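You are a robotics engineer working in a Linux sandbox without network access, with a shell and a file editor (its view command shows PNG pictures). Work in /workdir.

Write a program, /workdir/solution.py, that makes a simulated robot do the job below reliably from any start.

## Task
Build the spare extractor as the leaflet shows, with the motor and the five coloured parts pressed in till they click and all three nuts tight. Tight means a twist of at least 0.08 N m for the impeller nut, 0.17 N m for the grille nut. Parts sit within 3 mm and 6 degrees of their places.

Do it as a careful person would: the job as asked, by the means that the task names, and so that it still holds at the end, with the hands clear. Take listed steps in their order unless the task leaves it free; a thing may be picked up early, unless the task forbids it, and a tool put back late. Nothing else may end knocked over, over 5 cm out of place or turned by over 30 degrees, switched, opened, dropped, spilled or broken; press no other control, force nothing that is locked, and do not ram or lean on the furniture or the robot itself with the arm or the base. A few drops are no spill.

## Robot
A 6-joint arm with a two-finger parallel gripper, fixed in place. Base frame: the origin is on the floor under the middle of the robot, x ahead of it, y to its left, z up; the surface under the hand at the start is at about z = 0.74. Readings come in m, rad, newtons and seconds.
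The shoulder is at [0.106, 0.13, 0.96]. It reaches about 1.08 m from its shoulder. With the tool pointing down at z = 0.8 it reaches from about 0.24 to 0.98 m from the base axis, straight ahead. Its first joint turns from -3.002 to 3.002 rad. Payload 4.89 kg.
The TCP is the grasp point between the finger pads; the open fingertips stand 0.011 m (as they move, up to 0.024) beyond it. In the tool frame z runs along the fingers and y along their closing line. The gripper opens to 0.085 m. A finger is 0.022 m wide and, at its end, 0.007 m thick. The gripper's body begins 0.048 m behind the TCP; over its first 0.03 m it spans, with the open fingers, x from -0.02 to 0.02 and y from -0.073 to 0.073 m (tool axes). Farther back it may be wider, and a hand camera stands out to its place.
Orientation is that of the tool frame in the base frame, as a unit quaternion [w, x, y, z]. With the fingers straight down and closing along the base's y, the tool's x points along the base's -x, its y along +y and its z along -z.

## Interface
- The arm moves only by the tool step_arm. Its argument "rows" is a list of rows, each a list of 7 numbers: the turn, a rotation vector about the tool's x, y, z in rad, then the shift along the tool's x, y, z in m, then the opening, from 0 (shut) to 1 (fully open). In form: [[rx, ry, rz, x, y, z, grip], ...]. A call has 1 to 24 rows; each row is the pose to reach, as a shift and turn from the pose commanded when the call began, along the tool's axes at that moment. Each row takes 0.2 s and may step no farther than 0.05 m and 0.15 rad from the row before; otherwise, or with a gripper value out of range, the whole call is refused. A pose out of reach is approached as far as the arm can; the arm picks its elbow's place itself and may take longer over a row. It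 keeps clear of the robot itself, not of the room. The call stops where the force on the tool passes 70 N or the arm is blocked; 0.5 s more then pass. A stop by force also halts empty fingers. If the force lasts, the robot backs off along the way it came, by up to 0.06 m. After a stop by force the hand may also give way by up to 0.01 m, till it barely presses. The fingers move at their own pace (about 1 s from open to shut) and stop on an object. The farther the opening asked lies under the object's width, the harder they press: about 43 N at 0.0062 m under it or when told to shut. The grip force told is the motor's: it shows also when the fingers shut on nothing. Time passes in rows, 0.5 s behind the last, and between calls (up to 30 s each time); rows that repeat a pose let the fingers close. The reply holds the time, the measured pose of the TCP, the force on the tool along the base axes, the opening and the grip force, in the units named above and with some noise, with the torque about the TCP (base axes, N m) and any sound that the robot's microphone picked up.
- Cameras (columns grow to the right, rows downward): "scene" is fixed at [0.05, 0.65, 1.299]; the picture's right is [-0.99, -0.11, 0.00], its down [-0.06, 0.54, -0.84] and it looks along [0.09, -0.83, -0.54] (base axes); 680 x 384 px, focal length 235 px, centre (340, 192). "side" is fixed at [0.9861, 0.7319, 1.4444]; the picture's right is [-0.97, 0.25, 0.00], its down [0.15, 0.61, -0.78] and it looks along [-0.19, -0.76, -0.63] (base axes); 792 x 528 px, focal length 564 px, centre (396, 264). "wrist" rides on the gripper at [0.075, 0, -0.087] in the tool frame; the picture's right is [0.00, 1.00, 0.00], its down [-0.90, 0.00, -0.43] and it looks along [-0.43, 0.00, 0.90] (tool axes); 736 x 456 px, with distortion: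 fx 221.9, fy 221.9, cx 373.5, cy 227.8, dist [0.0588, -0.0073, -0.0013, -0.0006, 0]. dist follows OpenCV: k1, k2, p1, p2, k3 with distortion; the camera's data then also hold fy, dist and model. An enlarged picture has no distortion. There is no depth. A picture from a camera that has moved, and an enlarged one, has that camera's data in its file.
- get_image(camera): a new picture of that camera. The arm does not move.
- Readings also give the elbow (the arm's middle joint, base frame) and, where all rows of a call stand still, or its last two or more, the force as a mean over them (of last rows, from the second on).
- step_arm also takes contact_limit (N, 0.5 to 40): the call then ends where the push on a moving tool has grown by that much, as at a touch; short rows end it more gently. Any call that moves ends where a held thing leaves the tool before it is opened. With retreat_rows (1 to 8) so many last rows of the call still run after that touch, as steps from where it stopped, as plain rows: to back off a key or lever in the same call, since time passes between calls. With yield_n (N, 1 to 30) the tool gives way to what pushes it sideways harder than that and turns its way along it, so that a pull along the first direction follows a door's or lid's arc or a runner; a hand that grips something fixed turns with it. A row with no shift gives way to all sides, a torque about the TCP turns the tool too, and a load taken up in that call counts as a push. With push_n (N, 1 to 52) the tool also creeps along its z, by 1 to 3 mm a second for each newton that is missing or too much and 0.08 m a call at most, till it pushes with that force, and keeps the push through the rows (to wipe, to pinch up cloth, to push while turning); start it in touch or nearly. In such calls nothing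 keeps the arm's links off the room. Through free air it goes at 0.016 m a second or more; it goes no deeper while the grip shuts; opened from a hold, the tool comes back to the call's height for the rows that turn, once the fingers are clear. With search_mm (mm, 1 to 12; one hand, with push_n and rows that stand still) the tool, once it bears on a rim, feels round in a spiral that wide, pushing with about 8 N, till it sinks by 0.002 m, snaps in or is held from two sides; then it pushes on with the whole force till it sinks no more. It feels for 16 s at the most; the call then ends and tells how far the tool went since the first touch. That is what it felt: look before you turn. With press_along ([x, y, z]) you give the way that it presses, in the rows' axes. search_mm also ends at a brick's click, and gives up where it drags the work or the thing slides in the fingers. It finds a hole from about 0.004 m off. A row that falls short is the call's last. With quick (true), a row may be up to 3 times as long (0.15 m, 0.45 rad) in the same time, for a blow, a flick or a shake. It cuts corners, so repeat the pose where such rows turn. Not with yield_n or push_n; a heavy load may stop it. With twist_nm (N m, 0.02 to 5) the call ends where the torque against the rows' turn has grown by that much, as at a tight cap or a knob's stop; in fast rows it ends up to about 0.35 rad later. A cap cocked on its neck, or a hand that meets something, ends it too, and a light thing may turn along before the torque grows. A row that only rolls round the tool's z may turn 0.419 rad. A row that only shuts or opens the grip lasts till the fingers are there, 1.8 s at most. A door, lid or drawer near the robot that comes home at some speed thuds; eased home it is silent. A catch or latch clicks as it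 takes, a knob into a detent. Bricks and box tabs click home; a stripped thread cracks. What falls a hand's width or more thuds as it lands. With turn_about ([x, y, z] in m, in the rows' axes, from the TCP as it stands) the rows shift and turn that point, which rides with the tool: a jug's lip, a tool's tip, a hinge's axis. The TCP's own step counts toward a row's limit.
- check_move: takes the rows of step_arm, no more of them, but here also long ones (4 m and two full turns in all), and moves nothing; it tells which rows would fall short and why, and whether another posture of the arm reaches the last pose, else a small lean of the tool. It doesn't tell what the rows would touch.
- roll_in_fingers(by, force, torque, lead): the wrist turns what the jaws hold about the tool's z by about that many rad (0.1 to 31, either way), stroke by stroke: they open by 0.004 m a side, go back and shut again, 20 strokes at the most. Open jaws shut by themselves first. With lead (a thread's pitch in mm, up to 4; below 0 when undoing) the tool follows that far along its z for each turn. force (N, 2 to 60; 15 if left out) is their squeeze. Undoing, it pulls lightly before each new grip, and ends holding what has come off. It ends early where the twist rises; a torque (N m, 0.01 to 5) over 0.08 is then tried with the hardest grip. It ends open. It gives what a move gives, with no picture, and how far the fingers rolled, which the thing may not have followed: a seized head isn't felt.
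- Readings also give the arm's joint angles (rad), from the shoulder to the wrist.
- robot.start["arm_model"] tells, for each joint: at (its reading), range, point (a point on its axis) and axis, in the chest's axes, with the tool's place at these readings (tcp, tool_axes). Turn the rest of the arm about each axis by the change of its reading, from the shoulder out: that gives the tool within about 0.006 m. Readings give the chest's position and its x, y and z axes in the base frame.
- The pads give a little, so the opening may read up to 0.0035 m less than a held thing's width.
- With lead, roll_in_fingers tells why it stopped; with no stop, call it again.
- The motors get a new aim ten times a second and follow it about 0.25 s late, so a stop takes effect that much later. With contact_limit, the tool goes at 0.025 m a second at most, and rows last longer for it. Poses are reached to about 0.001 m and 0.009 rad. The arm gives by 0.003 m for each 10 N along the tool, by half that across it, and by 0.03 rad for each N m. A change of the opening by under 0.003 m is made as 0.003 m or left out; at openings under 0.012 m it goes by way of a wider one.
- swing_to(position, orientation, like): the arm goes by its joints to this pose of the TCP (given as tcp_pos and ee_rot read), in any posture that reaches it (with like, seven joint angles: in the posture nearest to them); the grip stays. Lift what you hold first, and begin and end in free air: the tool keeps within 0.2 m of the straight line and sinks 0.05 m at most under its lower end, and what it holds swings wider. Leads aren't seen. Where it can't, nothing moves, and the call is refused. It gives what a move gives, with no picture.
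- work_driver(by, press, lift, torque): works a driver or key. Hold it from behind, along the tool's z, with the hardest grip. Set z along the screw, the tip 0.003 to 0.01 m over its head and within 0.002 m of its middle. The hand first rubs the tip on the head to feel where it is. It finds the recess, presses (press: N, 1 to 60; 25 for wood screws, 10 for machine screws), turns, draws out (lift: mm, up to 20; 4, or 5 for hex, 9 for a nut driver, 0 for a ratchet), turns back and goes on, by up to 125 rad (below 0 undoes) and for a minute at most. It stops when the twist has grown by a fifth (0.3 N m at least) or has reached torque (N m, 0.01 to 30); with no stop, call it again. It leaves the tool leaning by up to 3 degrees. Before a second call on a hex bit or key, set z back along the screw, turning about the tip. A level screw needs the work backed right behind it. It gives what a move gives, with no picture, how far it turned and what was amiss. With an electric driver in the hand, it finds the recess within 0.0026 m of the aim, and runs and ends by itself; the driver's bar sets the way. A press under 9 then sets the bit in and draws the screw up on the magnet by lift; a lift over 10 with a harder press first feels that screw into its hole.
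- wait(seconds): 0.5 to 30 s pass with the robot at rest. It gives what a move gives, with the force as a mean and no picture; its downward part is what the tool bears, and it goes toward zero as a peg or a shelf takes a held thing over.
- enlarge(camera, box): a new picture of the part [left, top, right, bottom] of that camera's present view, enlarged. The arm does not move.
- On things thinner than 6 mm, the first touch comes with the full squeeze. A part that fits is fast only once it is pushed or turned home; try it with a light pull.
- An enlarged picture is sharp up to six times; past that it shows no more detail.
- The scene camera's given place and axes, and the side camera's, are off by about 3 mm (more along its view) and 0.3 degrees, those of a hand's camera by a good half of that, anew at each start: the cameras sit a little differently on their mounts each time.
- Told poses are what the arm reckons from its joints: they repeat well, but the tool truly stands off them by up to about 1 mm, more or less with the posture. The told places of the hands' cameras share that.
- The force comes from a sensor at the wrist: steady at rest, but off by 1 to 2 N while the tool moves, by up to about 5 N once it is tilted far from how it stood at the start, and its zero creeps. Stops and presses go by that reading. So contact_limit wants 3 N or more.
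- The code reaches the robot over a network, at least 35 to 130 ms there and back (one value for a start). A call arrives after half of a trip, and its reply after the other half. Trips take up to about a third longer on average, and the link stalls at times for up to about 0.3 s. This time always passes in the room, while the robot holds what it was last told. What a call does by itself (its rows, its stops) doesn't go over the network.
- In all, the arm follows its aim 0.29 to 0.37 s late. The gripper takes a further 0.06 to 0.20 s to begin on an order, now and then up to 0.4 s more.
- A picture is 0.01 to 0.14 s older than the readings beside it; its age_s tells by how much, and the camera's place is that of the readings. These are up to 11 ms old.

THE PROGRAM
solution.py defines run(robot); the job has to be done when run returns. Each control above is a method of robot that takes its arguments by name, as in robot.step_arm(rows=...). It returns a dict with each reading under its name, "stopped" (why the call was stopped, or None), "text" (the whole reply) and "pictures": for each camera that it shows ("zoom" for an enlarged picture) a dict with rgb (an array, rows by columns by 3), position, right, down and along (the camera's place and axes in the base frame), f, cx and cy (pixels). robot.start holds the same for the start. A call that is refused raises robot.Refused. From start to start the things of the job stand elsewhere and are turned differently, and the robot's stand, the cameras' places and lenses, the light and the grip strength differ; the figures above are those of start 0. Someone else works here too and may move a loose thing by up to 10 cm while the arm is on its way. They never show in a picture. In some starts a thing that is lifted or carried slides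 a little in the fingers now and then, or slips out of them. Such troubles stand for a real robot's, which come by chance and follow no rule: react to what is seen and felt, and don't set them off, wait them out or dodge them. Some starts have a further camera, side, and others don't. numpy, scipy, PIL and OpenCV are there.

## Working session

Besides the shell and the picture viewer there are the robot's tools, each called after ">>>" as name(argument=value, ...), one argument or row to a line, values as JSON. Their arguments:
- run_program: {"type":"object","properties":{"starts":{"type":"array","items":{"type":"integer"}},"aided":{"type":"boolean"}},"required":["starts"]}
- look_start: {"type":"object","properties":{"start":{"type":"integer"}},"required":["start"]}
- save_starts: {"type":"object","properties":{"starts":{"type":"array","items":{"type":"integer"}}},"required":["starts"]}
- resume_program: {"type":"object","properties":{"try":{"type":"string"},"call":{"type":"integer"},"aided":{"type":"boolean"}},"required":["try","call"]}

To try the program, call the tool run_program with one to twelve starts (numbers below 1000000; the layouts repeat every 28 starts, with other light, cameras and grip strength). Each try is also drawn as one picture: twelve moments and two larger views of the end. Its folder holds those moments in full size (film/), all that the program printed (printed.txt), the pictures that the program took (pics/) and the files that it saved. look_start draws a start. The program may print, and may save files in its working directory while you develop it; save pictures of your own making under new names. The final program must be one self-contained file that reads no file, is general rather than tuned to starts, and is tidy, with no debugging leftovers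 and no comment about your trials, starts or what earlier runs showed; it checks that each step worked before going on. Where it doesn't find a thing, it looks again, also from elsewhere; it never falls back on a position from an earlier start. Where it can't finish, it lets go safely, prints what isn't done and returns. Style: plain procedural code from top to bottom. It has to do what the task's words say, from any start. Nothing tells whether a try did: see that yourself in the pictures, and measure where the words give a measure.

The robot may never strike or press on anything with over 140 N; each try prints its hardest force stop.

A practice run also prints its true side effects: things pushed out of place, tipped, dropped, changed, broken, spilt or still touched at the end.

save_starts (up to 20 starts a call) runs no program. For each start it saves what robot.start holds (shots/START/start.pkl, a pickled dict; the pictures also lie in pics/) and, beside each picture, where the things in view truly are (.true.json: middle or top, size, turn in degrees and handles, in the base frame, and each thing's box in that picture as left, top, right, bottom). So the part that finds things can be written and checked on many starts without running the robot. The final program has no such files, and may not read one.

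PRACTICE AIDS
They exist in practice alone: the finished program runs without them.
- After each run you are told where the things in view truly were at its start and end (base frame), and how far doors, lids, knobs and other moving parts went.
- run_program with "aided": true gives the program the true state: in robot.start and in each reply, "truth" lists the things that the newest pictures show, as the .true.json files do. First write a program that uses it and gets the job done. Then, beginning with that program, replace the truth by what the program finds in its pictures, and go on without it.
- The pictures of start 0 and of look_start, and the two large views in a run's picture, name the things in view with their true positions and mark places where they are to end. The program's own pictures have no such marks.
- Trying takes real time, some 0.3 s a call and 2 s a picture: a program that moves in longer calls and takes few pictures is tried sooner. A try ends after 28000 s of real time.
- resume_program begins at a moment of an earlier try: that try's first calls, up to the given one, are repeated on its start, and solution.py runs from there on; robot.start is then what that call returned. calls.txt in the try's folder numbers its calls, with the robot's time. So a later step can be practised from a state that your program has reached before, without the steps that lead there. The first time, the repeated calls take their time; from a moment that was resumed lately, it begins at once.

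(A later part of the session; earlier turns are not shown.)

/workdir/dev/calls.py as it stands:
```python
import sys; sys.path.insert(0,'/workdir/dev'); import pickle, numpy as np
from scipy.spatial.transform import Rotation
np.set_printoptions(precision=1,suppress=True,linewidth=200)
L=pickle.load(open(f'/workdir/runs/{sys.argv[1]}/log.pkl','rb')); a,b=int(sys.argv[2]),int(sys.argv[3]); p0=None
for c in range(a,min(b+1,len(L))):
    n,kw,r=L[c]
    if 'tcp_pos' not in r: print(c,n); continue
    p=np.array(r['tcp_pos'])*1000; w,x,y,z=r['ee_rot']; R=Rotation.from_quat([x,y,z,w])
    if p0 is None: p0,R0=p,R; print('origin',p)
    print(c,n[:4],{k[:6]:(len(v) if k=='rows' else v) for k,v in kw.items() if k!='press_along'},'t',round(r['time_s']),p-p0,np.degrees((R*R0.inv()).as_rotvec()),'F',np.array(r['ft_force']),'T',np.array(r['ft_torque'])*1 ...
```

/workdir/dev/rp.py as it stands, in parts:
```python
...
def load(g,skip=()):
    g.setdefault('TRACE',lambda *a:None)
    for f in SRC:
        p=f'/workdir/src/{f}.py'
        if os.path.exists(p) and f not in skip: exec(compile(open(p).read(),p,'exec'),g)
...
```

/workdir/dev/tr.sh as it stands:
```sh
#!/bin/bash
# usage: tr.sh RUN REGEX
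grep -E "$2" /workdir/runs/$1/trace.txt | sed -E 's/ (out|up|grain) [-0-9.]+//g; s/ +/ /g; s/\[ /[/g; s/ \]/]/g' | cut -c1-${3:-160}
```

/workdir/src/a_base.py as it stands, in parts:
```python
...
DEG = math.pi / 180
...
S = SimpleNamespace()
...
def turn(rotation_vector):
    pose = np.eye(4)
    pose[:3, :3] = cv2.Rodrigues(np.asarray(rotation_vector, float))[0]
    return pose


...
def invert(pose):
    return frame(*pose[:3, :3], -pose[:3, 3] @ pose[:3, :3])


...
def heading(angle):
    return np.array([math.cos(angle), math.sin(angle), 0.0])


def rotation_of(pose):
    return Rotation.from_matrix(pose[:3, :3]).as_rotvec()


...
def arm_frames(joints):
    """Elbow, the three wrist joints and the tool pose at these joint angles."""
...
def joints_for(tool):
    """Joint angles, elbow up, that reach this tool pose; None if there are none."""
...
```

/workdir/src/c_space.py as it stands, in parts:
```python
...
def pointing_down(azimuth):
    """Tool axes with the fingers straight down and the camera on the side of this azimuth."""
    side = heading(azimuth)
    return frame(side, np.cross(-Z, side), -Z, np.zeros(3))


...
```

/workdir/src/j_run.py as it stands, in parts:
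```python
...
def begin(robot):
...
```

```bash
cd /workdir; dev/tr.sh 029_start69 '^(14[0-9]|15[0-9]) ' 200; python dev/calls.py 029_start69 147 155; dev/tr.sh 029_start65 '^(23[0-9]|24[0-5]) ' 200;  python dev/calls.py 029_start65 234 243
```

```text
143 hover humidity sensor q 0.95 sup 0.95 like 1.00 seen 1.00 err [0.62 -0.49 0.18] [-0.26 0.29 -0.]
150 grip humidity sensor 27.30 26.00 [0.1 5.8 14.4]
152 TROUBLE row 1 steps farther than a row can; nothing moved
154 inhand humidity sensor q 0.19 sup 0.35 like 0.75 seen 1.00 err [4.57 -1.91 0.83] [0.2 0.04 0.01] 303 304 54 firm
157 setdown humidity sensor 0.65
origin [ 182.7 -534.9  767.5]
147 step {'rows': 3} t 268 [0. 0. 0.] [0. 0. 0.] F [ 1.2  3.6 11.4] T [ 28. -23.  -1.] w 40.9 
148 step {'rows': 3} t 269 [-0.1 -0.1 -0.1] [ 0.1 -0.1  0.1] F [ 1.5  3.7 14.5] T [ 36. -28.   2.] w 40.9 
149 step {'rows': 1} t 271 [-0.8  0.5 -0.2] [ 0.3 -0.1 -0.1] F [-0.1  6.9 14.7] T [30. -8.  1.] w 27.3 
150 step {'rows': 3} t 272 [-0.7  0.2 -0.2] [ 0.2 -0.  -0. ] F [ 0.1  5.8 14.4] T [ 26. -12.   2.] w 27.3 
151 step {'rows': 5} t 274 [ 0.7 -1.1 27.5] [  5.8  -7.7 -12.1] F [ 0.   0.4 -0.2] T [-3. -6. -3.] w 26.7 
152 step {'rows': 24} t 275 [ 0.8 -0.8 28.2] [  5.8  -7.7 -12.1] F [ 0.   0.  -0.1] T [ 2. -5.  1.] w 26.7 
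153 step {'rows': 8} t 277 [  23.8 -116.6   31. ] [  6.3  -8.  -12.2] F [-0.2 -0.2  0.3] T [ 5. -3.  4.] w 26.7 
154 enlarge
155 step {'rows': 3} t 279 [  23.8 -116.6   31. ] [  6.3  -8.  -12.2] F [-0.1  0.   0.3] T [ 3. -3.  1.] w 26.7 
235 top humidity sensor 5.20 False
236 push 10 [-97.39 1.08 55.68] [-2.9 1.1 11.] None
237 push 18 [-97.19 0.88 55.58] [-3.8 1.6 18.4] None
238 push 25 [-97.39 1.08 54.78] [-2.9 0.3 23.7] None
239 push 32 [-97.49 0.98 53.98] [-4.9 1. 33.4] None
240 STOPPED stopped in row 2: the force on the tool passed its limit at 70 N (the readings are from after the stop); the commanded pose is now the measured one
240 HEARD : snap
240 push 39 [-97.19 1.38 50.28] [-1.1 0.1 3.3] stopped in row 2: the force on the tool passed its limit at 70 N (the readings are from after the stop); the commanded pose is now the measured one
241 pressed humidity sensor -0.40 True
244 identify timer q 1.00 sup 1.00 like 1.00 seen 1.00 err [-0.52 -0.25 -0.32] 0.45
origin [ 772.4 -161.4  861.5]
234 step {'rows': 3} t 423 [0. 0. 0.] [0. 0. 0.] F [-1.2  0.   1.1] T [  3. -19.   1.] w 0.0 
235 step {'rows': 15, 'contac': 4} t 426 [-0.1  0.  -6.3] [0. 0. 0.] F [-0.8  0.4  1. ] T [ -7. -12.   4.] w 0.0 : the force on the tool
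236 step {'rows': 6, 'push_n': 10} t 427 [ 0.2  0.  -6.5] [ 0.1 -0.1  0. ] F [-2.9  1.1 11. ] T [ 0. -3.  3.] w 0.0 
237 step {'rows': 6, 'push_n': 18} t 429 [ 0.4 -0.2 -6.6] [-0.1 -0.   0. ] F [-3.8  1.6 18.4] T [-1.  7.  3.] w 0.0 
238 step {'rows': 6, 'push_n': 25} t 431 [ 0.2  0.  -7.4] [-0.2 -0.3  0. ] F [-2.9  0.3 23.7] T [-4.  3.  4.] w 0.0 
239 step {'rows': 6, 'push_n': 32} t 433 [ 0.1 -0.1 -8.2] [-0.3 -0.4  0. ] F [-4.9  1.  33.4] T [-1.  9.  2.] w 0.0 
240 step {'rows': 6, 'push_n': 39} t 434 [  0.4   0.3 -11.9] [-0.1 -0.3  0. ] F [-1.1  0.1  3.3] T [-1.  2. -1.] w 0.0  the force on the tool 
241 step {'rows': 5} t 436 [-0.2 -0.4 22.9] [ 0.4 -0.4  0.5] F [-0.4 -0.1  0.2] T [ 3. -4.  0.] w 0.0 
242 step {'rows': 12} t 440 [-111.5 -199.6  -36. ] [ 0.1  0.3 -6.7] F [-0.8 -0.1 -0.1] T [  5. -12.   1.] w 84.7 
243 get_image
```

```bash
cd /workdir; cat > dev/drops.py <<'E'
"""all drops in the recorded runs"""
import sys,glob,pickle,os,numpy as np
np.set_printoptions(precision=0,suppress=True,linewidth=200)
TN={'terminal block':'terminal block','humidity sensor':'humidity sensor','timer':'timer module','pilot lamp':'pilot lamp','capacitor':'motor capacitor','motor':'fan motor','inlet ring':'inlet ring','impeller nut':'impeller nut','impeller':'fan impeller','first grille nut':'grille nut','second grille nut':'grille nut','grille':'fan grille'}
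for d in sorted(glob.glob('/workdir/runs/*')):
    if len(sys.argv)>1 and os.path.basename(d)<sys.argv[1]: continue
    if not os.path.exists(d+'/trace.txt') or not os.path.exists(d+'/log.pkl'): continue
    T=open(d+'/trace.txt').read().split('\n'); L=pickle.load(open(d+'/log.pkl','rb')); part=None; g=0; ng=0
    for l in T:
        w=l.split(' ')
        if len(w)>2 and w[1]=='grip':
            part=max((k for k in TN if ' '.join(w[2:]).startswith(k)),key=len,default=None); g=int(w[0]); ng+=1
        if len(w)>2 and w[1]=='STOPPED' and 'left the tool' in l and part:
            c=int(w[0]); r=L[c][2]; p=np.array(r['tcp_pos'])*1000; p0=np.array(L[g][2]['tcp_pos'])*1000
            rows=np.array(L[c][1]['rows']); k=int(l.split('row ')[1].split(':')[0])-1
            v=np.linalg.norm(rows[k,3:6]-(rows[k-1,3:6] if k else 0))*5000
            end=None
            for n,kw,rr in L[c:]:
                t=[t for t in rr.get('truth',[]) if t['name']==TN[part]] if rr.get('pictures') else []
                if t: end=min(t,key=lambda t:np.linalg.norm(np.array(t['centre'])*1000-p)); break
            print(os.path.basename(d),c,part,'dt',round(r['time_s']-L[g][2]['time_s']),'h',round(p[2]-740),'from pick',round(np.linalg.norm((p-p0)[:2])),'v',round(v),'->',end and (np.array(end['centre'])*1000-[p[0],p[1],740],end['tilt']))
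E
python dev/drops.py
```

```text
024_start2 142 humidity sensor dt 9 h 61 from pick 96 v 0 -> (array([14., 39.,  9.]), 90)
027_start2 227 timer dt 5 h 60 from pick 1 v 0 -> (array([ 14., -70.,  13.]), 180)
027_start2 679 inlet ring dt 4 h 190 from pick 32 v 144 -> (array([-37., -15.,  14.]), 0)
027_start2 697 inlet ring dt 4 h 193 from pick 84 v 160 -> (array([-56.,  23.,  14.]), 0)
029_start61 497 motor dt 48 h 110 from pick 394 v 58 -> (array([ 0.,  0., 60.]), 0)
029_start65 166 humidity sensor dt 3 h 81 from pick 8 v 33 -> (array([ 2., 52.,  9.]), 90)
029_start66 83 terminal block dt 6 h 107 from pick 17 v 49 -> (array([31.,  6.,  8.]), 90)
029_start66 99 terminal block dt 4 h 57 from pick 24 v 0 -> (array([2., 2., 8.]), 90)
029_start66 182 humidity sensor dt 6 h 52 from pick 137 v 45 -> (array([  3., -45.,   9.]), 90)
029_start68 378 capacitor dt 6 h 136 from pick 28 v 86 -> (array([-1007.,  1234.,  -730.]), 90)
029_start70 152 humidity sensor dt 10 h 62 from pick 94 v 0 -> (array([-10.,  30.,  13.]), 0)
```

```bash
cd /workdir; cat > dev/picks.py <<'E'
import sys,glob,os,re,collections
C=collections.Counter(); D=collections.Counter(); SL=collections.Counter()
for d in sorted(glob.glob('/workdir/runs/*')):
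    if os.path.basename(d)<'024' or not os.path.exists(d+'/trace.txt'): continue
    T=open(d+'/trace.txt').read().split('\n'); key=None; s=''
    for l in T:
        m=re.match(r'\d+ move (.*?) (\d\.\d\d) (-?\d\.\d\d) (\S+) (\S+) (None|\()',l)
        if m: key=(m.group(1).split()[-1], 'tilt' if float(m.group(3))>-0.9 else 'down', 'bench' if m.group(6)=='None' else 'seat'); sl=False
        elif ' grip ' in l and key: C[key]+=1; s+='.'
        elif 'STOPPED' in l and 'left the tool' in l: D[key]+=1; s=s[:-1]+'D'
        elif ('SLID' in l or 'TIPPED' in l) and not sl: SL[key]+=1; sl=True; s=s[:-1]+'s'
    print(os.path.basename(d),s)
for k in sorted(C): print(k,C[k],'drops',D[k],'slid',SL[k])
E
python dev/picks.py; dev/tr.sh 029_start61 '^(4[6-9][0-9]|50[0-9]|51[0-9]) ' 130; python dev/calls.py 029_start61 492 499
```

```text
024_start0 ...............
024_start1 ............................
024_start2 ...D.............
024_start3 ........................
024_start4 .
024_start6 .......
025_start3 ........
026_start3 ...........
027_start0 ...s.....s...........
027_start2 ......D............DD..........
027_start33 .......s..........
027_start36 .......................
027_start4 .
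027_start6 .......................
028_start2 .
029_start60 .............s.....
029_start61 ..............D.......
029_start63 ...................
029_start65 ...D....................
029_start66 .DD..D..................
029_start67 ......................
029_start68 .....s.....D
029_start69 .......................
029_start70 ...D..................
029_start71 ..s...................
('block', 'down', 'bench') 15 drops 1 slid 0
('block', 'down', 'seat') 19 drops 0 slid 1
('block', 'tilt', 'bench') 27 drops 1 slid 0
('capacitor', 'down', 'bench') 10 drops 0 slid 1
('capacitor', 'down', 'seat') 18 drops 0 slid 0
('capacitor', 'tilt', 'bench') 22 drops 1 slid 0
('grille', 'down', 'seat') 18 drops 0 slid 0
('grille', 'tilt', 'bench') 5 drops 0 slid 0
('grille', 'tilt', 'seat') 2 drops 0 slid 0
('impeller', 'down', 'seat') 25 drops 0 slid 0
('lamp', 'down', 'bench') 10 drops 0 slid 0
('lamp', 'down', 'seat') 19 drops 0 slid 0
('lamp', 'tilt', 'bench') 19 drops 0 slid 0
('motor', 'down', 'bench') 11 drops 0 slid 0
('motor', 'down', 'seat') 20 drops 1 slid 0
('motor', 'tilt', 'bench') 18 drops 0 slid 0
('nut', 'down', 'bench') 2 drops 0 slid 0
('nut', 'down', 'seat') 56 drops 0 slid 0
('ring', 'down', 'seat') 21 drops 2 slid 1
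('sensor', 'down', 'bench') 6 drops 0 slid 0
('sensor', 'down', 'seat') 19 drops 0 slid 2
('sensor', 'tilt', 'bench') 26 drops 4 slid 0
('timer', 'down', 'bench') 9 drops 0 slid 0
('timer', 'down', 'seat') 19 drops 0 slid 1
('timer', 'tilt', 'bench') 22 drops 1 slid 0
461 setdown motor -0.40
466 identify motor q 0.52 sup 0.58 like 1.00 seen 1.00 err [0.54 -0.17 0.08] 0.30
466 move motor 0.00 -1.00 40 54 (0, 0, -39) [0. 0. 32.] [0. 0. 32.]
468 hover motor q 0.54 sup 0.69 like 0.82 seen 1.00 err [0.63 -0.19 0.09] [-0.1 0.02 -0.]
472 grip motor 40.00 40 [1. 1.4 1.5]
475 inhand motor q 0.70 sup 0.72 like 0.98 seen 1.00 err [-0.35 0.32 0.53] [-0.37 0.11 -0.13] 265 239 250 firm
478 seat motor sup 0.76 share 0.47 [0.1 0.15 0.06]
479 inhand motor q 0.72 sup 0.73 like 0.98 seen 1.00 err [0.59 0.08 -0.09] [0.18 0.22 -0.12] 256 239 237 firm
482 touch motor 1.42
482 insert motor 0 0 1.42 [0.23 -0.29] [0.8 0.5 1.3]
487 top motor 1.18 False
488 push 10 [0.98 -0.13 30.08] [-0.2 1.7 9.9] None
489 push 18 [0.58 -0.13 29.98] [1. 1.9 17.2] None
490 push 25 [0.58 0.07 29.88] [-0.3 1.8 24.2] None
491 push 32 [0.78 0.17 29.78] [-3.4 3.3 31.9] None
492 HEARD : snap
492 push 39 [-0.12 0.07 28.48] [-1.8 2.6 38.1] None
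497 STOPPED stopped in row 3: the held thing left the tool; the commanded pose is now the measured one
497 TROUBLE the arm was stopped: stopped in row 3: the held thing left the tool; the commanded pose is now the measured one
505 top motor -0.02 True
506 pressed motor -0.02 True
509 identify inlet ring q 0.79 sup 0.91 like 0.87 seen 1.00 err [0.36 0.34 0.08] 0.45
509 move inlet ring 0.00 -1.00 4.50 18.50 (0, 0, 0) [0. 0. 32.] [0. 0. 32.]
514 hover inlet ring q 0.68 sup 0.80 like 0.85 seen 0.82 err [0.36 0.19 0.06] [0.83 -0.53 0.]
518 grip inlet ring 4.40 4.50 [1.1 0.3 1.3]
origin [ 869.4 -304.2  827.4]
492 step {'rows': 6, 'push_n': 39} t 909 [0. 0. 0.] [0. 0. 0.] F [-1.8  2.6 38.1] T [ 2. 49.  2.] w 19.1 
493 step {'rows': 3} t 910 [0.2 0.1 0.5] [0.2 0.2 0. ] F [ 1.7  0.2 18.5] T [-15.  26.   2.] w 14.5 
494 step {'rows': 3} t 912 [0.1 0.1 0.4] [ 0.1  0.2 -0. ] F [ 3.7 -1.   9.7] T [-16.  20.   1.] w 13.6 
495 step {'rows': 3} t 913 [-0.1 -0.3  0.4] [ 0.3  0.1 -0.1] F [ 3.2 -0.2  6.8] T [-15.  13.   0.] w 13.6 
496 step {'rows': 3} t 915 [0.2 0.5 0.5] [0.2 0.2 0. ] F [2.6 0.4 5.3] T [-14.  19.   2.] w 13.1 
497 step {'rows': 5} t 916 [ 0.1 -0.3 22.2] [ 0.2  0.2 -0.6] F [0.3 0.5 1.2] T [-6.  6.  1.] w 16.8  the held thing left th
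498 step {'rows': 1} t 916 [ 0.1 -0.3 22.2] [ 0.2  0.3 -0.6] F [0.6 0.5 0.9] T [-6.  8.  1.] w 16.8 
499 step {'rows': 4} t 918 [ 0.  -0.5 35.2] [ 0.2  0.3 -0.6] F [1.3 0.3 1. ] T [-3. 19.  0.] w 16.8 
```

```bash
cd /workdir; python dev/calls.py 029_start69 139 153; python - <<'E'
import pickle,numpy as np
L=pickle.load(open('/workdir/runs/029_start69/log.pkl','rb'))
for c in (140,141,144,145,146,151,152):
    print(c,L[c][2]['text'][:330].replace('\n',' | '), L[c][2].get('joint angles'))
E
```

```text
origin [ 184.2 -538.1  824.9]
139 step {'rows': 5} t 260 [0. 0. 0.] [0. 0. 0.] F [ 0.1  0.5 -0.1] T [-4. -4. -5.] w 40.3 
140 step {'rows': 3} t 261 [0. 0. 0.] [0. 0. 0.] F [0.3 0.8 0.3] T [-4.  0. -7.] w 40.3 
141 step {'rows': 3} t 262 [0. 0. 0.] [0. 0. 0.] F [ 0.3  0.5 -0.1] T [-4. -3. -5.] w 40.3 
142 step {'rows': 3} t 263 [0. 0. 0.] [0. 0. 0.] F [0.4 0.4 0.1] T [-2. -2. -5.] w 40.3 
143 enlarge
144 step {'rows': 15, 'contac': 8} t 264 [0. 0. 0.] [0. 0. 0.] F [0.2 0.3 0. ] T [-2. -3. -4.] w 40.3 
145 step {'rows': 5} t 265 [0. 0. 0.] [0. 0. 0.] F [0.4 0.7 0.1] T [-3.  0. -7.] w 40.3 
146 step {'rows': 4} t 266 [ -1.3   4.1 -57. ] [ 0.  -0.2  0.2] F [0.1 0.2 7.3] T [ 20. -10.   3.] w 40.3 
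147 step {'rows': 3} t 268 [ -1.5   3.2 -57.4] [ 0.4 -0.6  0.1] F [ 1.2  3.6 11.4] T [ 28. -23.  -1.] w 40.9 
148 step {'rows': 3} t 269 [ -1.6   3.1 -57.5] [ 0.5 -0.8  0.2] F [ 1.5  3.7 14.5] T [ 36. -28.   2.] w 40.9 
149 step {'rows': 1} t 271 [ -2.3   3.7 -57.6] [ 0.7 -0.7 -0. ] F [-0.1  6.9 14.7] T [30. -8.  1.] w 27.3 
150 step {'rows': 3} t 272 [ -2.2   3.4 -57.6] [ 0.6 -0.7  0.1] F [ 0.1  5.8 14.4] T [ 26. -12.   2.] w 27.3 
151 step {'rows': 5} t 274 [ -0.8   2.1 -29.9] [  6.1  -8.3 -12. ] F [ 0.   0.4 -0.2] T [-3. -6. -3.] w 26.7 
152 step {'rows': 24} t 275 [ -0.7   2.4 -29.2] [  6.1  -8.3 -12. ] F [ 0.   0.  -0.1] T [ 2. -5.  1.] w 26.7 
153 step {'rows': 8} t 277 [  22.3 -113.4  -26.4] [  6.6  -8.7 -12.1] F [-0.2 -0.2  0.3] T [ 5. -3.  4.] w 26.7 
140 time_s: 261.1 | tcp_pos: [0.1842, -0.5381, 0.8249] | ee_rot: [0.141, 0.925, -0.141, 0.322] | ft_force: [0.3, 0.8, 0.3] | ft_torque: [-0.04, 0.0, -0.07] | gripper_width: 0.0403 | finger_force: 0.1 | joint angles: [-1.895, 0.433, 0.0, 2.299, 2.934, 0.876, 1.623] | elbow: [0.0102, -0.171, 1.346] | out of reach, approached as far as the arm can: row  [-1.895, 0.433, 0.0, 2.299, 2.934, 0.876, 1.623]
141 time_s: 262.0 | tcp_pos: [0.1842, -0.5381, 0.8249] | ee_rot: [0.141, 0.925, -0.141, 0.322] | ft_force: [0.3, 0.5, -0.1] | ft_torque: [-0.04, -0.03, -0.05] | gripper_width: 0.0403 | finger_force: 0.0 | joint angles: [-1.895, 0.433, 0.0, 2.299, 2.934, 0.876, 1.623] | elbow: [0.0102, -0.171, 1.346] | out of reach, approached as far as the arm can: r [-1.895, 0.433, 0.0, 2.299, 2.934, 0.876, 1.623]
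144 time_s: 263.9 | tcp_pos: [0.1842, -0.5381, 0.8249] | ee_rot: [0.141, 0.925, -0.141, 0.322] | ft_force: [0.2, 0.3, 0.0] | ft_torque: [-0.02, -0.03, -0.04] | gripper_width: 0.0403 | finger_force: 0.2 | joint angles: [-1.895, 0.433, 0.0, 2.299, 2.934, 0.876, 1.623] | elbow: [0.0102, -0.171, 1.346] | out of reach, approached as far as the arm can: ro [-1.895, 0.433, 0.0, 2.299, 2.934, 0.876, 1.623]
145 time_s: 264.8 | tcp_pos: [0.1842, -0.5381, 0.8249] | ee_rot: [0.141, 0.925, -0.141, 0.322] | ft_force: [0.4, 0.7, 0.1] | ft_torque: [-0.03, 0.0, -0.07] | gripper_width: 0.0403 | finger_force: 0.1 | joint angles: [-1.895, 0.433, 0.0, 2.299, 2.934, 0.876, 1.623] | elbow: [0.0102, -0.171, 1.346] | out of reach, approached as far as the arm can: row  [-1.895, 0.433, 0.0, 2.299, 2.934, 0.876, 1.623]
146 time_s: 266.3 | tcp_pos: [0.1829, -0.534, 0.7679] | ee_rot: [0.14, 0.925, -0.14, 0.324] | ft_force: [0.1, 0.2, 7.3] | mean force: [0.0, 0.14, 6.0] | ft_torque: [0.2, -0.1, 0.03] | gripper_width: 0.0403 | finger_force: 0.1 | joint angles: [-1.901, 0.599, 0.0, 2.307, 3.103, 0.873, 1.614] | elbow: [-0.0109, -0.229, 1.3111] | joints allow a turn about  [-1.901, 0.599, 0.0, 2.307, 3.103, 0.873, 1.614]
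151 time_s: 273.9 | tcp_pos: [0.1834, -0.536, 0.795] | ee_rot: [0.114, 0.886, -0.264, 0.364] | ft_force: [0.0, 0.4, -0.2] | mean force: [0.1, 0.31, 0.06] | ft_torque: [-0.03, -0.06, -0.03] | gripper_width: 0.0267 | finger_force: 29.5 | joint angles: [-1.92, 0.552, 0.0, 2.334, 3.121, 0.819, 1.895] | elbow: [-0.0101, -0.211, 1.3219] | joints allow a turn [-1.92, 0.552, 0.0, 2.334, 3.121, 0.819, 1.895]
152 time_s: 274.9 | tcp_pos: [0.1835, -0.5357, 0.7957] | ee_rot: [0.114, 0.886, -0.264, 0.364] | ft_force: [0.0, 0.0, -0.1] | ft_torque: [0.02, -0.05, 0.01] | gripper_width: 0.0267 | finger_force: 28.9 | joint angles: [-1.92, 0.548, 0.0, 2.334, 3.117, 0.819, 1.895] | elbow: [-0.0091, -0.2101, 1.3229] | out of reach, approached as far as the arm can:  [-1.92, 0.548, 0.0, 2.334, 3.117, 0.819, 1.895]
```

```bash
cd /workdir; python - <<'E'
import pickle,numpy as np,glob,re,collections
L=pickle.load(open('/workdir/runs/029_start69/log.pkl','rb'))
for c in range(134,153):
    t=L[c][2]['text']; 
    if 'joint angles' in L[c][2]: print(c,len(L[c][1].get('rows',[])),L[c][2]['stopped'], L[c][2]['joint angles'], [l for l in t.split('\n') if 'reach' in l or 'short' in l])
print(L[140][2].keys())
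for d in sorted(glob.glob('/workdir/runs/02[4-9]*')):
    try: L=pickle.load(open(d+'/log.pkl','rb'))
    except: continue
    b=[(c,r['joint angles']) for c,(n,kw,r) in enumerate(L) if 'out of reach' in r.get('text','')]
    if b: print(d[-12:],len(b),b[0],[c for c,_ in b][:12])
E
```

```text
135 19 None [-1.567, 0.478, 0.0, 1.977, 2.456, 1.569, -1.026] []
137 24 None [-1.819, 0.426, 0.0, 2.218, 2.805, 1.035, 1.047] []
138 12 None [-1.895, 0.433, 0.0, 2.299, 2.936, 0.876, 1.623] ["out of reach, approached as far as the arm can: row 7 (row 7: the arm would meet the robot's body; short by 0.002 m and 0.087 rad)"]
139 5 None [-1.895, 0.433, 0.0, 2.299, 2.934, 0.876, 1.623] ["out of reach, approached as far as the arm can: row 1 (row 1: the arm would meet the robot's body; short by 0.008 m and 0.087 rad)"]
140 3 None [-1.895, 0.433, 0.0, 2.299, 2.934, 0.876, 1.623] ["out of reach, approached as far as the arm can: row 1 (row 1: the arm would meet the robot's body; short by 0.027 m and 0.0 rad)"]
141 3 None [-1.895, 0.433, 0.0, 2.299, 2.934, 0.876, 1.623] ["out of reach, approached as far as the arm can: row 1 (row 1: the arm would meet the robot's body; short by 0.027 m and 0.0 rad)"]
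142 3 None [-1.895, 0.433, 0.0, 2.299, 2.934, 0.876, 1.623] ["out of reach, approached as far as the arm can: row 1 (row 1: the arm would meet the robot's body; short by 0.027 m and 0.0 rad)"]
144 15 None [-1.895, 0.433, 0.0, 2.299, 2.934, 0.876, 1.623] ["out of reach, approached as far as the arm can: row 1 (row 1: the arm would meet the robot's body; short by 0.004 m and 0.017 rad)"]
145 5 None [-1.895, 0.433, 0.0, 2.299, 2.934, 0.876, 1.623] ["out of reach, approached as far as the arm can: row 1 (row 1: the arm would meet the robot's body; short by 0.02 m and 0.087 rad)"]
146 4 None [-1.901, 0.599, 0.0, 2.307, 3.103, 0.873, 1.614] []
147 3 None [-1.904, 0.6, 0.0, 2.302, 3.089, 0.867, 1.613] []
148 3 None [-1.904, 0.6, 0.0, 2.3, 3.086, 0.866, 1.611] []
149 1 None [-1.904, 0.599, 0.0, 2.302, 3.082, 0.869, 1.613] []
150 3 None [-1.904, 0.599, 0.0, 2.3, 3.084, 0.867, 1.614] []
151 5 None [-1.92, 0.552, 0.0, 2.334, 3.121, 0.819, 1.895] []
152 24 None [-1.92, 0.548, 0.0, 2.334, 3.117, 0.819, 1.895] ["out of reach, approached as far as the arm can: row 1 (row 1: the arm would meet the robot's body; short by 0.026 m and 0.0 rad)"]
dict_keys(['stopped', 'text', 'time_s', 'tcp_pos', 'ee_rot', 'ft_force', 'ft_torque', 'gripper_width', 'finger_force', 'joint angles', 'elbow', 'out of reach, approached as far as the arm can', "joints allow a turn about the tool's z of", 'chest position', 'chest axes', 'truth', 'pictures'])
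/029_start69 8 (138, [-1.895, 0.433, 0.0, 2.299, 2.936, 0.876, 1.623]) [138, 139, 140, 141, 142, 144, 145, 152]
```

```bash
cd /workdir; ls runs/029_start69 runs/029_start69/film | head -40; cat src/z_exp.py | head -20; cat dev/mkresume.py
```

```text
runs/029_start69:
calls.txt
crops.pkl
film
film.png
log.pkl
pics
printed.txt
solution.py
states.pkl
trace.txt

runs/029_start69/film:
00_0s.png
01_58s.png
02_110s.png
03_162s.png
04_251s.png
05_392s.png
06_600s.png
07_789s.png
08_973s.png
09_1157s.png
10_1444s.png
11_1777s.png


def true_height():
    wide_picture()
    T = [v for v in S.robot.truth if v['name'] == 'fan impeller']
    return (round(T[0]['centre'][2] * 1000 - 819), T[0]['tilt']) if T else None

def feel_in(part, tool):
    seat = tool @ part.in_hand
    for how in ("press", "yield", "pushyield", "twist"):
        for x, y in ((0.6, 0), (-0.6, 0), (0, 0.6), (0, -0.6)):
            see_in_hand(part)
            tool = seat @ invert(part.in_hand)
            t = shift([x, y, 0]) @ tool
            settle(shift(Z * 37) @ t, part.in_hand[:3, 3]); S.unloaded = S.force
            H = [lower(t)]
            down = [float(v) for v in -S.tool[2, :3]]
            if H[-1] > 1.5:
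                if how == "press":
                    start = S.tool[:3, 3]
"""usage: mkresume.py RUN STATE -> builds solution.py that resumes from that saved state; prints call"""
import sys,pickle,base64,zlib,os
st=pickle.load(open(f'/workdir/runs/{sys.argv[1]}/states.pkl','rb'))
if len(sys.argv)<3: print({k:v[0] for k,v in st.items()}); sys.exit()
n,b=st[sys.argv[2]]
open('/workdir/src/y_resume.py','w').write(f'''

import pickle, base64, zlib
def run(robot):
    old = pickle.loads(zlib.decompress(base64.b64decode({base64.b64encode(zlib.compress(b))!r})))
    vars(S).update(old); S.hub = S.base + 600 * unit((S.housing[:3, 3] - S.base) * [1, 1, 0]); S.robot, S.hands, S.parts = robot, {{}}, parts_in_order()
    for a, b in zip(S.parts, old["parts"]):
        a.pose, a.found, a.evidence, a.seat, a.in_hand, a.stop, a.tight = b.pose, b.found, b.evidence, b.seat, b.in_hand, getattr(b, "stop", None), getattr(b, "tight", False)
    note(robot.start); S.camera = wide_picture()
    first = [p.name for p in S.parts].index({sys.argv[2].rstrip("0123456789")!r})
    try:
        for part in S.parts[first:first+{int(sys.argv[3]) if len(sys.argv)>3 else 12}]: install(part)
        print("done")
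    except Trouble as t: print(t)
    stand_clear()
''')
os.system('cd /workdir; ./build.sh a_base.py b_pictures.py c_space.py d_housing.py e_bench.py f_parts.py g_see.py h_plan.py i_do.py j_run.py y_resume.py '+os.environ.get('X','')+' debug.py')
print('call',n)
```

View /workdir/runs/029_start69/film/04_251s.png

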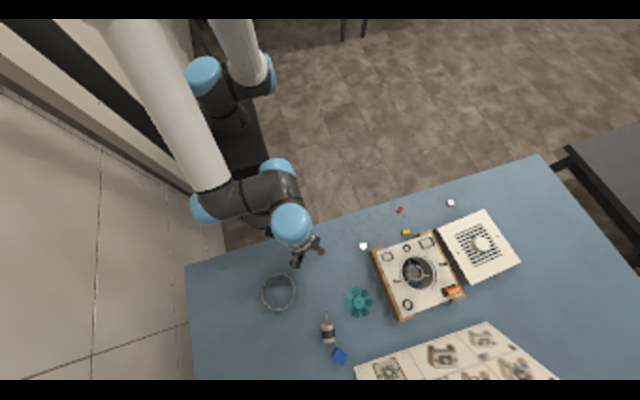

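```bash
cd /workdir; python - <<'E'
import pickle,numpy as np
L=pickle.load(open('/workdir/runs/029_start69/log.pkl','rb'))
r=L[0][2]; print(r['arm_model'], r['chest position'], r['chest axes'])
E
```

```text
{'at': [-1.1671, -0.06615, 0.0, 1.67691, 1.61059, 1.57184, -1.16728], 'range': [[-2.96706, 2.96706], [-1.65806, 1.95477], [0.0, 0.0], [0.03491, 2.86234], [-1.15192, 4.76475], [-2.96706, 2.96706], [-3.05433, 3.05433]], 'point': [[0.06, 0.0, 0.0], [0.1869, 0.0542, 0.0], [0.1869, 0.0542, 0.0], [0.0554, 0.0286, 0.4241], [0.2093, -0.3316, 0.4084], [0.3261, -0.2817, 0.4084], [0.3653, -0.3737, 0.3084]], 'axis': [[0.0, 0.0, 1.0], [0.9196, 0.3928, 0.0], [0.0, 0.0, 0.0], [0.9196, 0.3928, 0.0], [-0.9196, -0.3928, 0.0], [-0.3928, 0.9196, 0.0003], [-0.001, -0.0001, -1.0]], 'slides': [False, False, False, False, False, False, False], 'tcp': [0.3651, -0.3737, 0.1663], 'tool_axes': [[-1.0, -0.0003, 0.001], [-0.0003, 1.0, -0.0001], [-0.001, -0.0001, -1.0]]} [-0.0001, 0.0001, 0.9599] [[1.0, 0.0, 0.0], [0.0, 1.0, 0.0], [0.0, 0.0, 1.0]]
```

```bash
cd /workdir; python - <<'E'
import pickle,numpy as np,glob
np.set_printoptions(precision=2,suppress=True)
for s in range(28):
    try: r=pickle.load(open(f'shots/{s}/start.pkl','rb'))
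    except Exception as e: continue
    p=r['pictures']; print(s,np.array(p['scene']['position']),np.array(p['scene']['along']),np.array(r['chest position']),np.array(r['arm_model']['point'][0]),np.array(r['tcp_pos']), 'side' in p)
L=pickle.load(open('/workdir/runs/029_start69/log.pkl','rb'))
print(L[0][2]['pictures']['scene']['position'])
E
```

```text
0 [0.05 0.65 1.3 ] [ 0.09 -0.83 -0.54] [-0.   -0.    0.96] [0.06 0.   0.  ] [ 0.58 -0.04  1.12] True
1 [ 0.4  -0.65  1.46] [-0.06  0.47 -0.88] [ 0.   -0.    0.96] [0.06 0.   0.  ] [ 0.58 -0.24  1.07] True
2 [0.05 0.5  1.3 ] [ 0.92 -0.28 -0.28] [ 0.   -0.    0.96] [0.06 0.   0.  ] [0.52 0.25 1.03] True
3 [0.4  0.65 1.46] [ 0.07 -0.8  -0.59] [-0.    0.    0.96] [0.06 0.   0.  ] [ 0.23 -0.51  1.1 ] True
4 [ 0.4  -0.65  1.3 ] [ 0.13  0.54 -0.83] [0.   0.   0.96] [0.06 0.   0.  ] [ 0.38 -0.44  1.08] True
5 [0.22 0.5  1.46] [ 0.14 -0.65 -0.75] [-0.   -0.    0.96] [0.06 0.   0.  ] [ 0.55 -0.12  1.09] True
6 [ 0.4  -0.65  1.3 ] [ 0.49  0.54 -0.69] [0.   0.   0.96] [0.06 0.   0.  ] [0.41 0.2  1.05] True
7 [ 0.4 -0.5  1.3] [ 0.6   0.54 -0.59] [-0.    0.    0.96] [0.06 0.   0.  ] [0.48 0.23 1.1 ] True
8 [ 0.22 -0.5   1.3 ] [ 0.82 -0.01 -0.57] [-0.   -0.    0.96] [0.06 0.   0.  ] [ 0.56 -0.23  1.12] True
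9 [0.05 0.65 1.46] [ 0.23 -0.78 -0.58] [0.   0.   0.96] [0.06 0.   0.  ] [ 0.42 -0.14  1.05] True
10 [ 0.4 -0.5  1.3] [ 0.09  0.77 -0.63] [-0.   -0.    0.96] [0.06 0.   0.  ] [0.44 0.25 1.08] True
11 [0.4  0.65 1.3 ] [ 0.2  -0.94 -0.26] [-0.    0.    0.96] [0.06 0.   0.  ] [ 0.34 -0.52  1.04] True
12 [ 0.4  -0.5   1.46] [-0.13  0.47 -0.87] [0.   0.   0.96] [0.06 0.   0.  ] [ 0.21 -0.39  1.06] True
13 [ 0.22 -0.65  1.46] [-0.03 -0.03 -1.  ] [0.   0.   0.96] [0.06 0.   0.  ] [ 0.18 -0.43  1.07] True
14 [ 0.22 -0.65  1.3 ] [ 0.8   0.17 -0.58] [ 0.   -0.    0.96] [0.06 0.   0.  ] [ 0.42 -0.28  1.1 ] True
15 [ 0.4  -0.5   1.46] [ 0.62  0.25 -0.74] [0.   0.   0.96] [0.06 0.   0.  ] [0.55 0.12 1.04] True
16 [ 0.22 -0.65  1.46] [-0.15  0.55 -0.82] [-0.    0.    0.96] [0.06 0.   0.  ] [0.45 0.19 1.02] True
17 [ 0.4  -0.65  1.46] [-0.09  0.33 -0.94] [0.   0.   0.96] [0.06 0.   0.  ] [ 0.23 -0.51  1.12] True
18 [0.22 0.5  1.3 ] [ 0.39 -0.68 -0.62] [-0.    0.    0.96] [0.06 0.   0.  ] [0.56 0.16 1.09] True
19 [0.22 0.65 1.3 ] [ 0.51 -0.71 -0.49] [-0.    0.    0.96] [0.06 0.   0.  ] [ 0.43 -0.46  1.08] True
20 [0.22 0.5  1.46] [ 0.03 -0.63 -0.77] [-0.    0.    0.96] [0.06 0.   0.  ] [ 0.61 -0.06  1.1 ] True
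21 [ 0.4  -0.65  1.3 ] [ 0.41  0.46 -0.79] [-0.   -0.    0.96] [0.06 0.   0.  ] [ 0.4  -0.46  1.04] True
22 [ 0.4  -0.65  1.46] [-0.21 -0.05 -0.98] [-0.   -0.    0.96] [0.06 0.   0.  ] [ 0.2  -0.52  1.11] True
23 [0.22 0.5  1.3 ] [ 0.13 -0.87 -0.48] [-0.    0.    0.96] [0.06 0.   0.  ] [0.59 0.06 1.06] True
24 [ 0.22 -0.5   1.3 ] [ 0.14  0.81 -0.58] [0.   0.   0.96] [0.06 0.   0.  ] [0.35 0.26 1.11] True
25 [ 0.05 -0.5   1.3 ] [ 0.66  0.38 -0.64] [0.   0.   0.96] [0.06 0.   0.  ] [ 0.39 -0.2   1.12] True
26 [0.05 0.65 1.46] [ 0.36 -0.78 -0.51] [ 0.   -0.    0.96] [0.06 0.   0.  ] [0.56 0.03 1.08] True
27 [ 0.22 -0.65  1.3 ] [ 0.23 -0.18 -0.96] [0.   0.   0.96] [0.06 0.   0.  ] [-0.21 -0.75  1.13] True
[ 0.22 -0.65  1.46]
```

>>> look_start(
  start=13,
)

```text
time_s: 0.0
tcp_pos: [0.1761, -0.4311, 1.0749]
ee_rot: [0.0, 0.0, 1.0, -0.001]
ft_force: [0.0, 0.0, 0.0]
ft_torque: [0.0, 0.0, 0.0]
gripper_width: 0.0853
finger_force: 0.1
joint angles: [-1.613, -0.145, 0.0, 1.878, 1.735, 1.571, -1.613]
elbow: [0.0698, 0.061, 1.3808]
chest position: [0.0, 0.0001, 0.96]
chest axes: [[1.0, 0.0, 0.0], [0.0, 1.0, 0.0], [0.0, 0.0, 1.0]]
pictures: runs/030_start13/pics/000_scene.png, runs/030_start13/pics/000_wrist.png, runs/030_start13/pics/000_side.png
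```

View /workdir/runs/030_start13/pics/000_side.png

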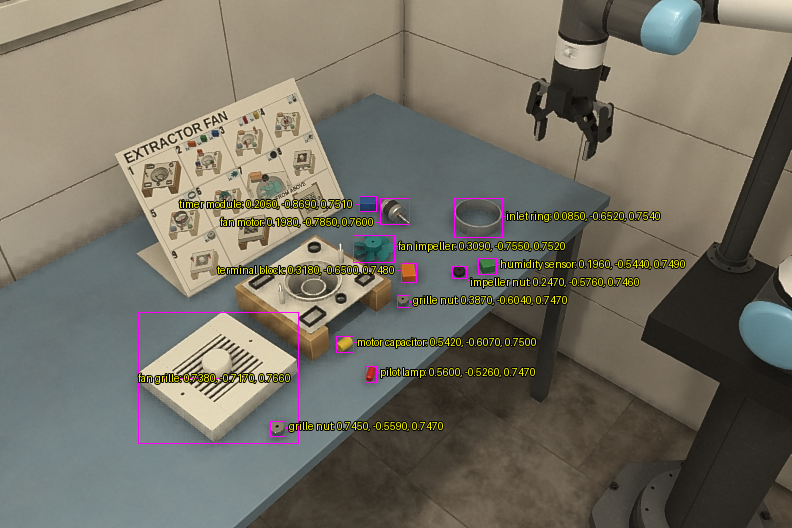

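```bash
cd /workdir; python - <<'E'
import json,numpy as np
j=json.load(open('runs/030_start13/pics/000_side.json')); print(j)
E
cat dev/tile.py; python dev/tile.py /tmp/t.png 4 480 $(for s in 3 4 11 12 17 19 22 27 2 10 24 7; do ls shots/$s/pics/*side.png; done)
```

```text
{'position': [1.145, 0.0577, 1.7236], 'right': [-0.6676, 0.7445, 0.0], 'down': [0.4892, 0.4386, -0.7539], 'along': [-0.5613, -0.5033, -0.657], 'f': 725.3, 'cx': 396.0, 'cy': 264.0, 'age_s': 0.029}
import sys,cv2,numpy as np
out,cols,w=sys.argv[1],int(sys.argv[2]),int(sys.argv[3])
ims=[]
for f in sys.argv[4:]:
    im=cv2.imread(f); h=int(w*0.64); s=min(w/im.shape[1],h/im.shape[0]); im=cv2.resize(im,None,fx=s,fy=s,interpolation=cv2.INTER_AREA)
    c=np.zeros((h,w,3),np.uint8); c[:im.shape[0],:im.shape[1]]=im[:h,:w]; cv2.putText(c,f.split('/')[-1][:-4],(4,16),0,0.5,(0,0,255),1); ims.append(c)
while len(ims)%cols: ims.append(np.zeros_like(ims[0]))
cv2.imwrite(out,np.vstack([np.hstack(ims[i:i+cols]) for i in range(0,len(ims),cols)]))
```

View /tmp/t.png

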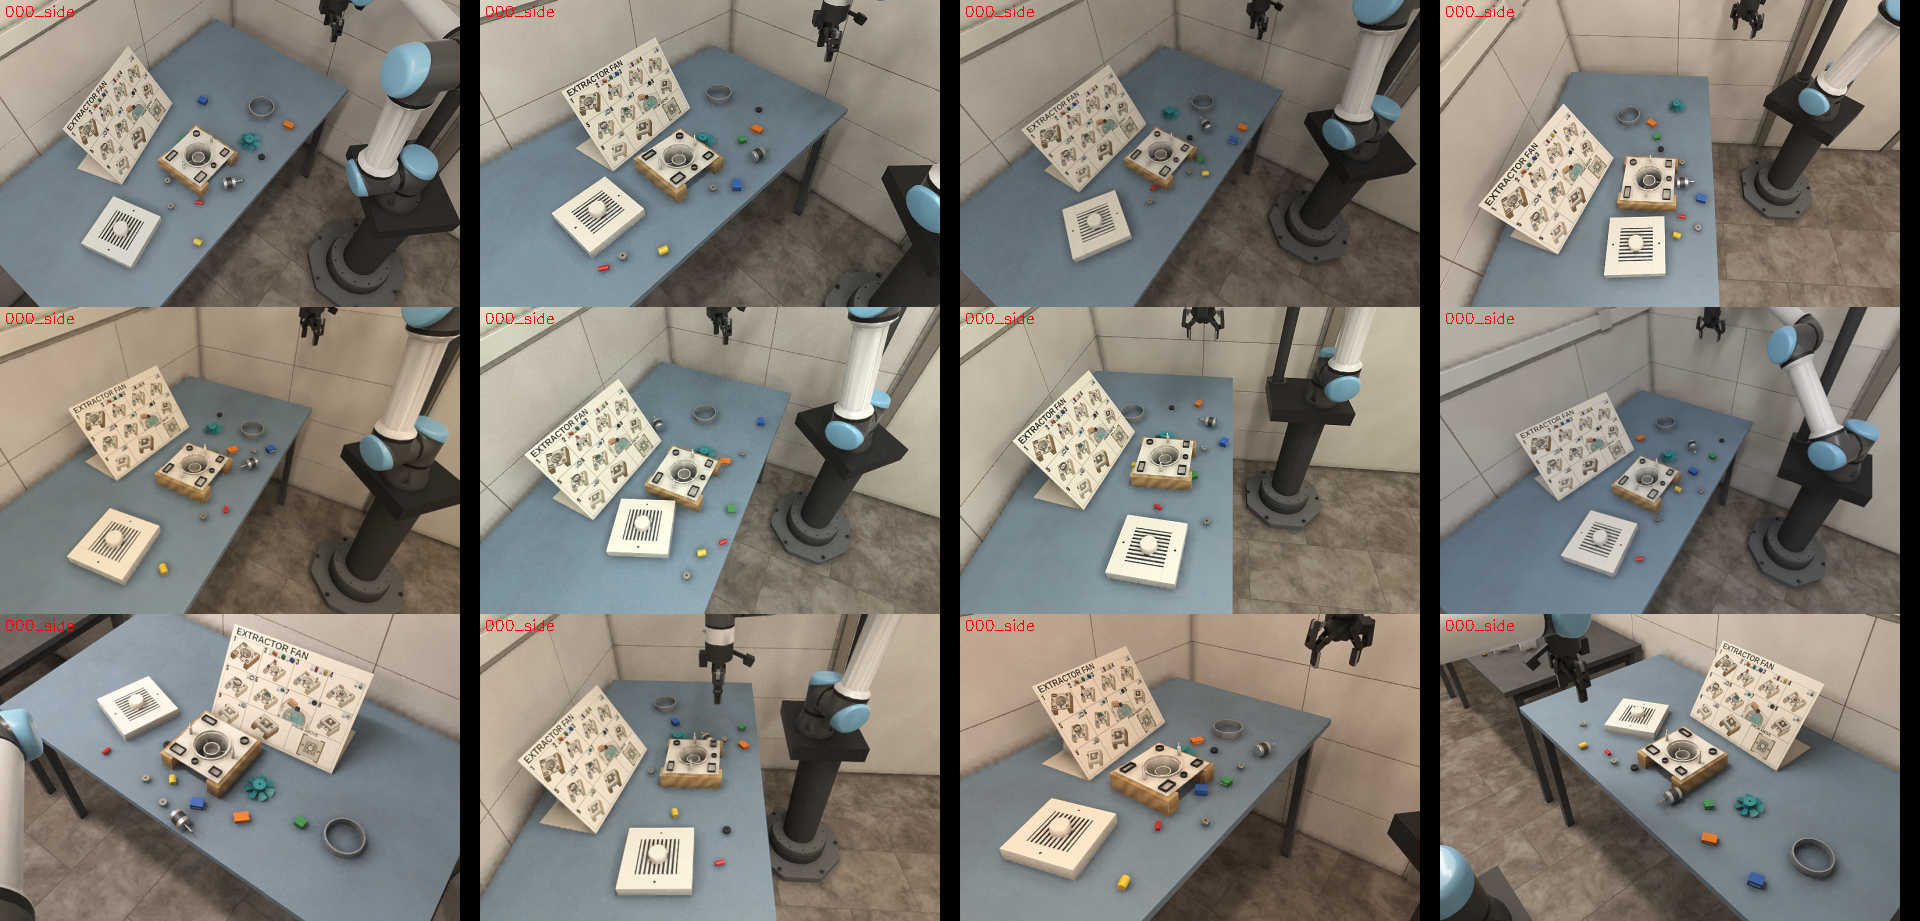

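```bash
cd /workdir; python - <<'E'
import json,numpy as np
j=json.load(open('runs/030_start13/pics/000_side.json'))
P,r,d,a=(np.array(j[k]) for k in('position','right','down','along'))
def hit(u,v,z): 
    w=a+r*(u-396)/j['f']+d*(v-264)/j['f']; return P+w*(z-P[2])/w[2]
for px in [(731,257),(706,254),(756,260),(650,316),(708,240),(741,342)]: print(px,hit(*px,0.7975).round(3))
def pr(p):
    q=np.array(p)-P; return 396+j['f']*(q@r)/(q@a),264+j['f']*(q@d)/(q@a)
c=hit(731,257,.7975)
for z in (.9,1.,1.1,1.2): print(pr([c[0],c[1],z]))
E
```

```text
(731, 257) [-0.101 -0.176  0.798]
(706, 254) [-0.077 -0.216  0.798]
(756, 260) [-0.125 -0.135  0.798]
(650, 316) [ 0.155 -0.217  0.798]
(708, 240) [-0.122 -0.232  0.798]
(741, 342) [ 0.108 -0.07   0.798]
(np.float64(747.6054113003994), np.float64(215.34688419686006))
(np.float64(765.479936745563), np.float64(170.56331667229838))
(np.float64(785.2691705586444), np.float64(120.98256044767598))
(np.float64(807.2981766712165), np.float64(65.79018704632895))
```

```bash
cd /workdir; cat > src/x_probe.py <<'E'


def run(robot):
    begin(robot)
    import pickle
    rng = np.random.default_rng(1); out = []
    n = 0
    while n < 700:
        kind = n % 7
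        q1 = rng.uniform(-2.7, -1.4) if kind < 3 else rng.uniform(-1.4, 2.0)
        r = rng.uniform(250, 950) if kind < 3 else rng.uniform(200, 520)
        tool = turn(heading(rng.uniform(0, 6.3)) * rng.choice([0, 25, 45, 57]) * DEG) @ pointing_down(rng.uniform(0, 6.3))
        tool[:3, 3] = S.base * [1, 1, 0] + heading(q1) * r + Z * rng.choice([760, 800, 860, 950, 1100])
        j = joints_for(tool)
        if j is None: continue
        n += 1
        path = [arm_frames(v)[-1] for v in np.linspace(S.joints, j, 9)[1:]]
        steps = [invert(S.tool) @ pose for pose in path]
        rows = [[float(v) for v in (*rotation_of(step), *step[:3, 3] / 1000, 1)] for step in steps]
        try:
            out.append((np.linspace(S.joints, j, 9)[1:], robot.check_move(rows=rows)["text"]))
        except robot.Refused as e:
            out.append((np.linspace(S.joints, j, 9)[1:], 'REFUSED ' + str(e)))
    pickle.dump((S.base, out), open('probe.pkl', 'wb'))
    for o in out[:4]: print(o[1][:300])
E
./build.sh a_base.py b_pictures.py c_space.py d_housing.py e_bench.py f_parts.py g_see.py h_plan.py i_do.py j_run.py x_probe.py
```

```text
1778 /workdir/solution.py
```

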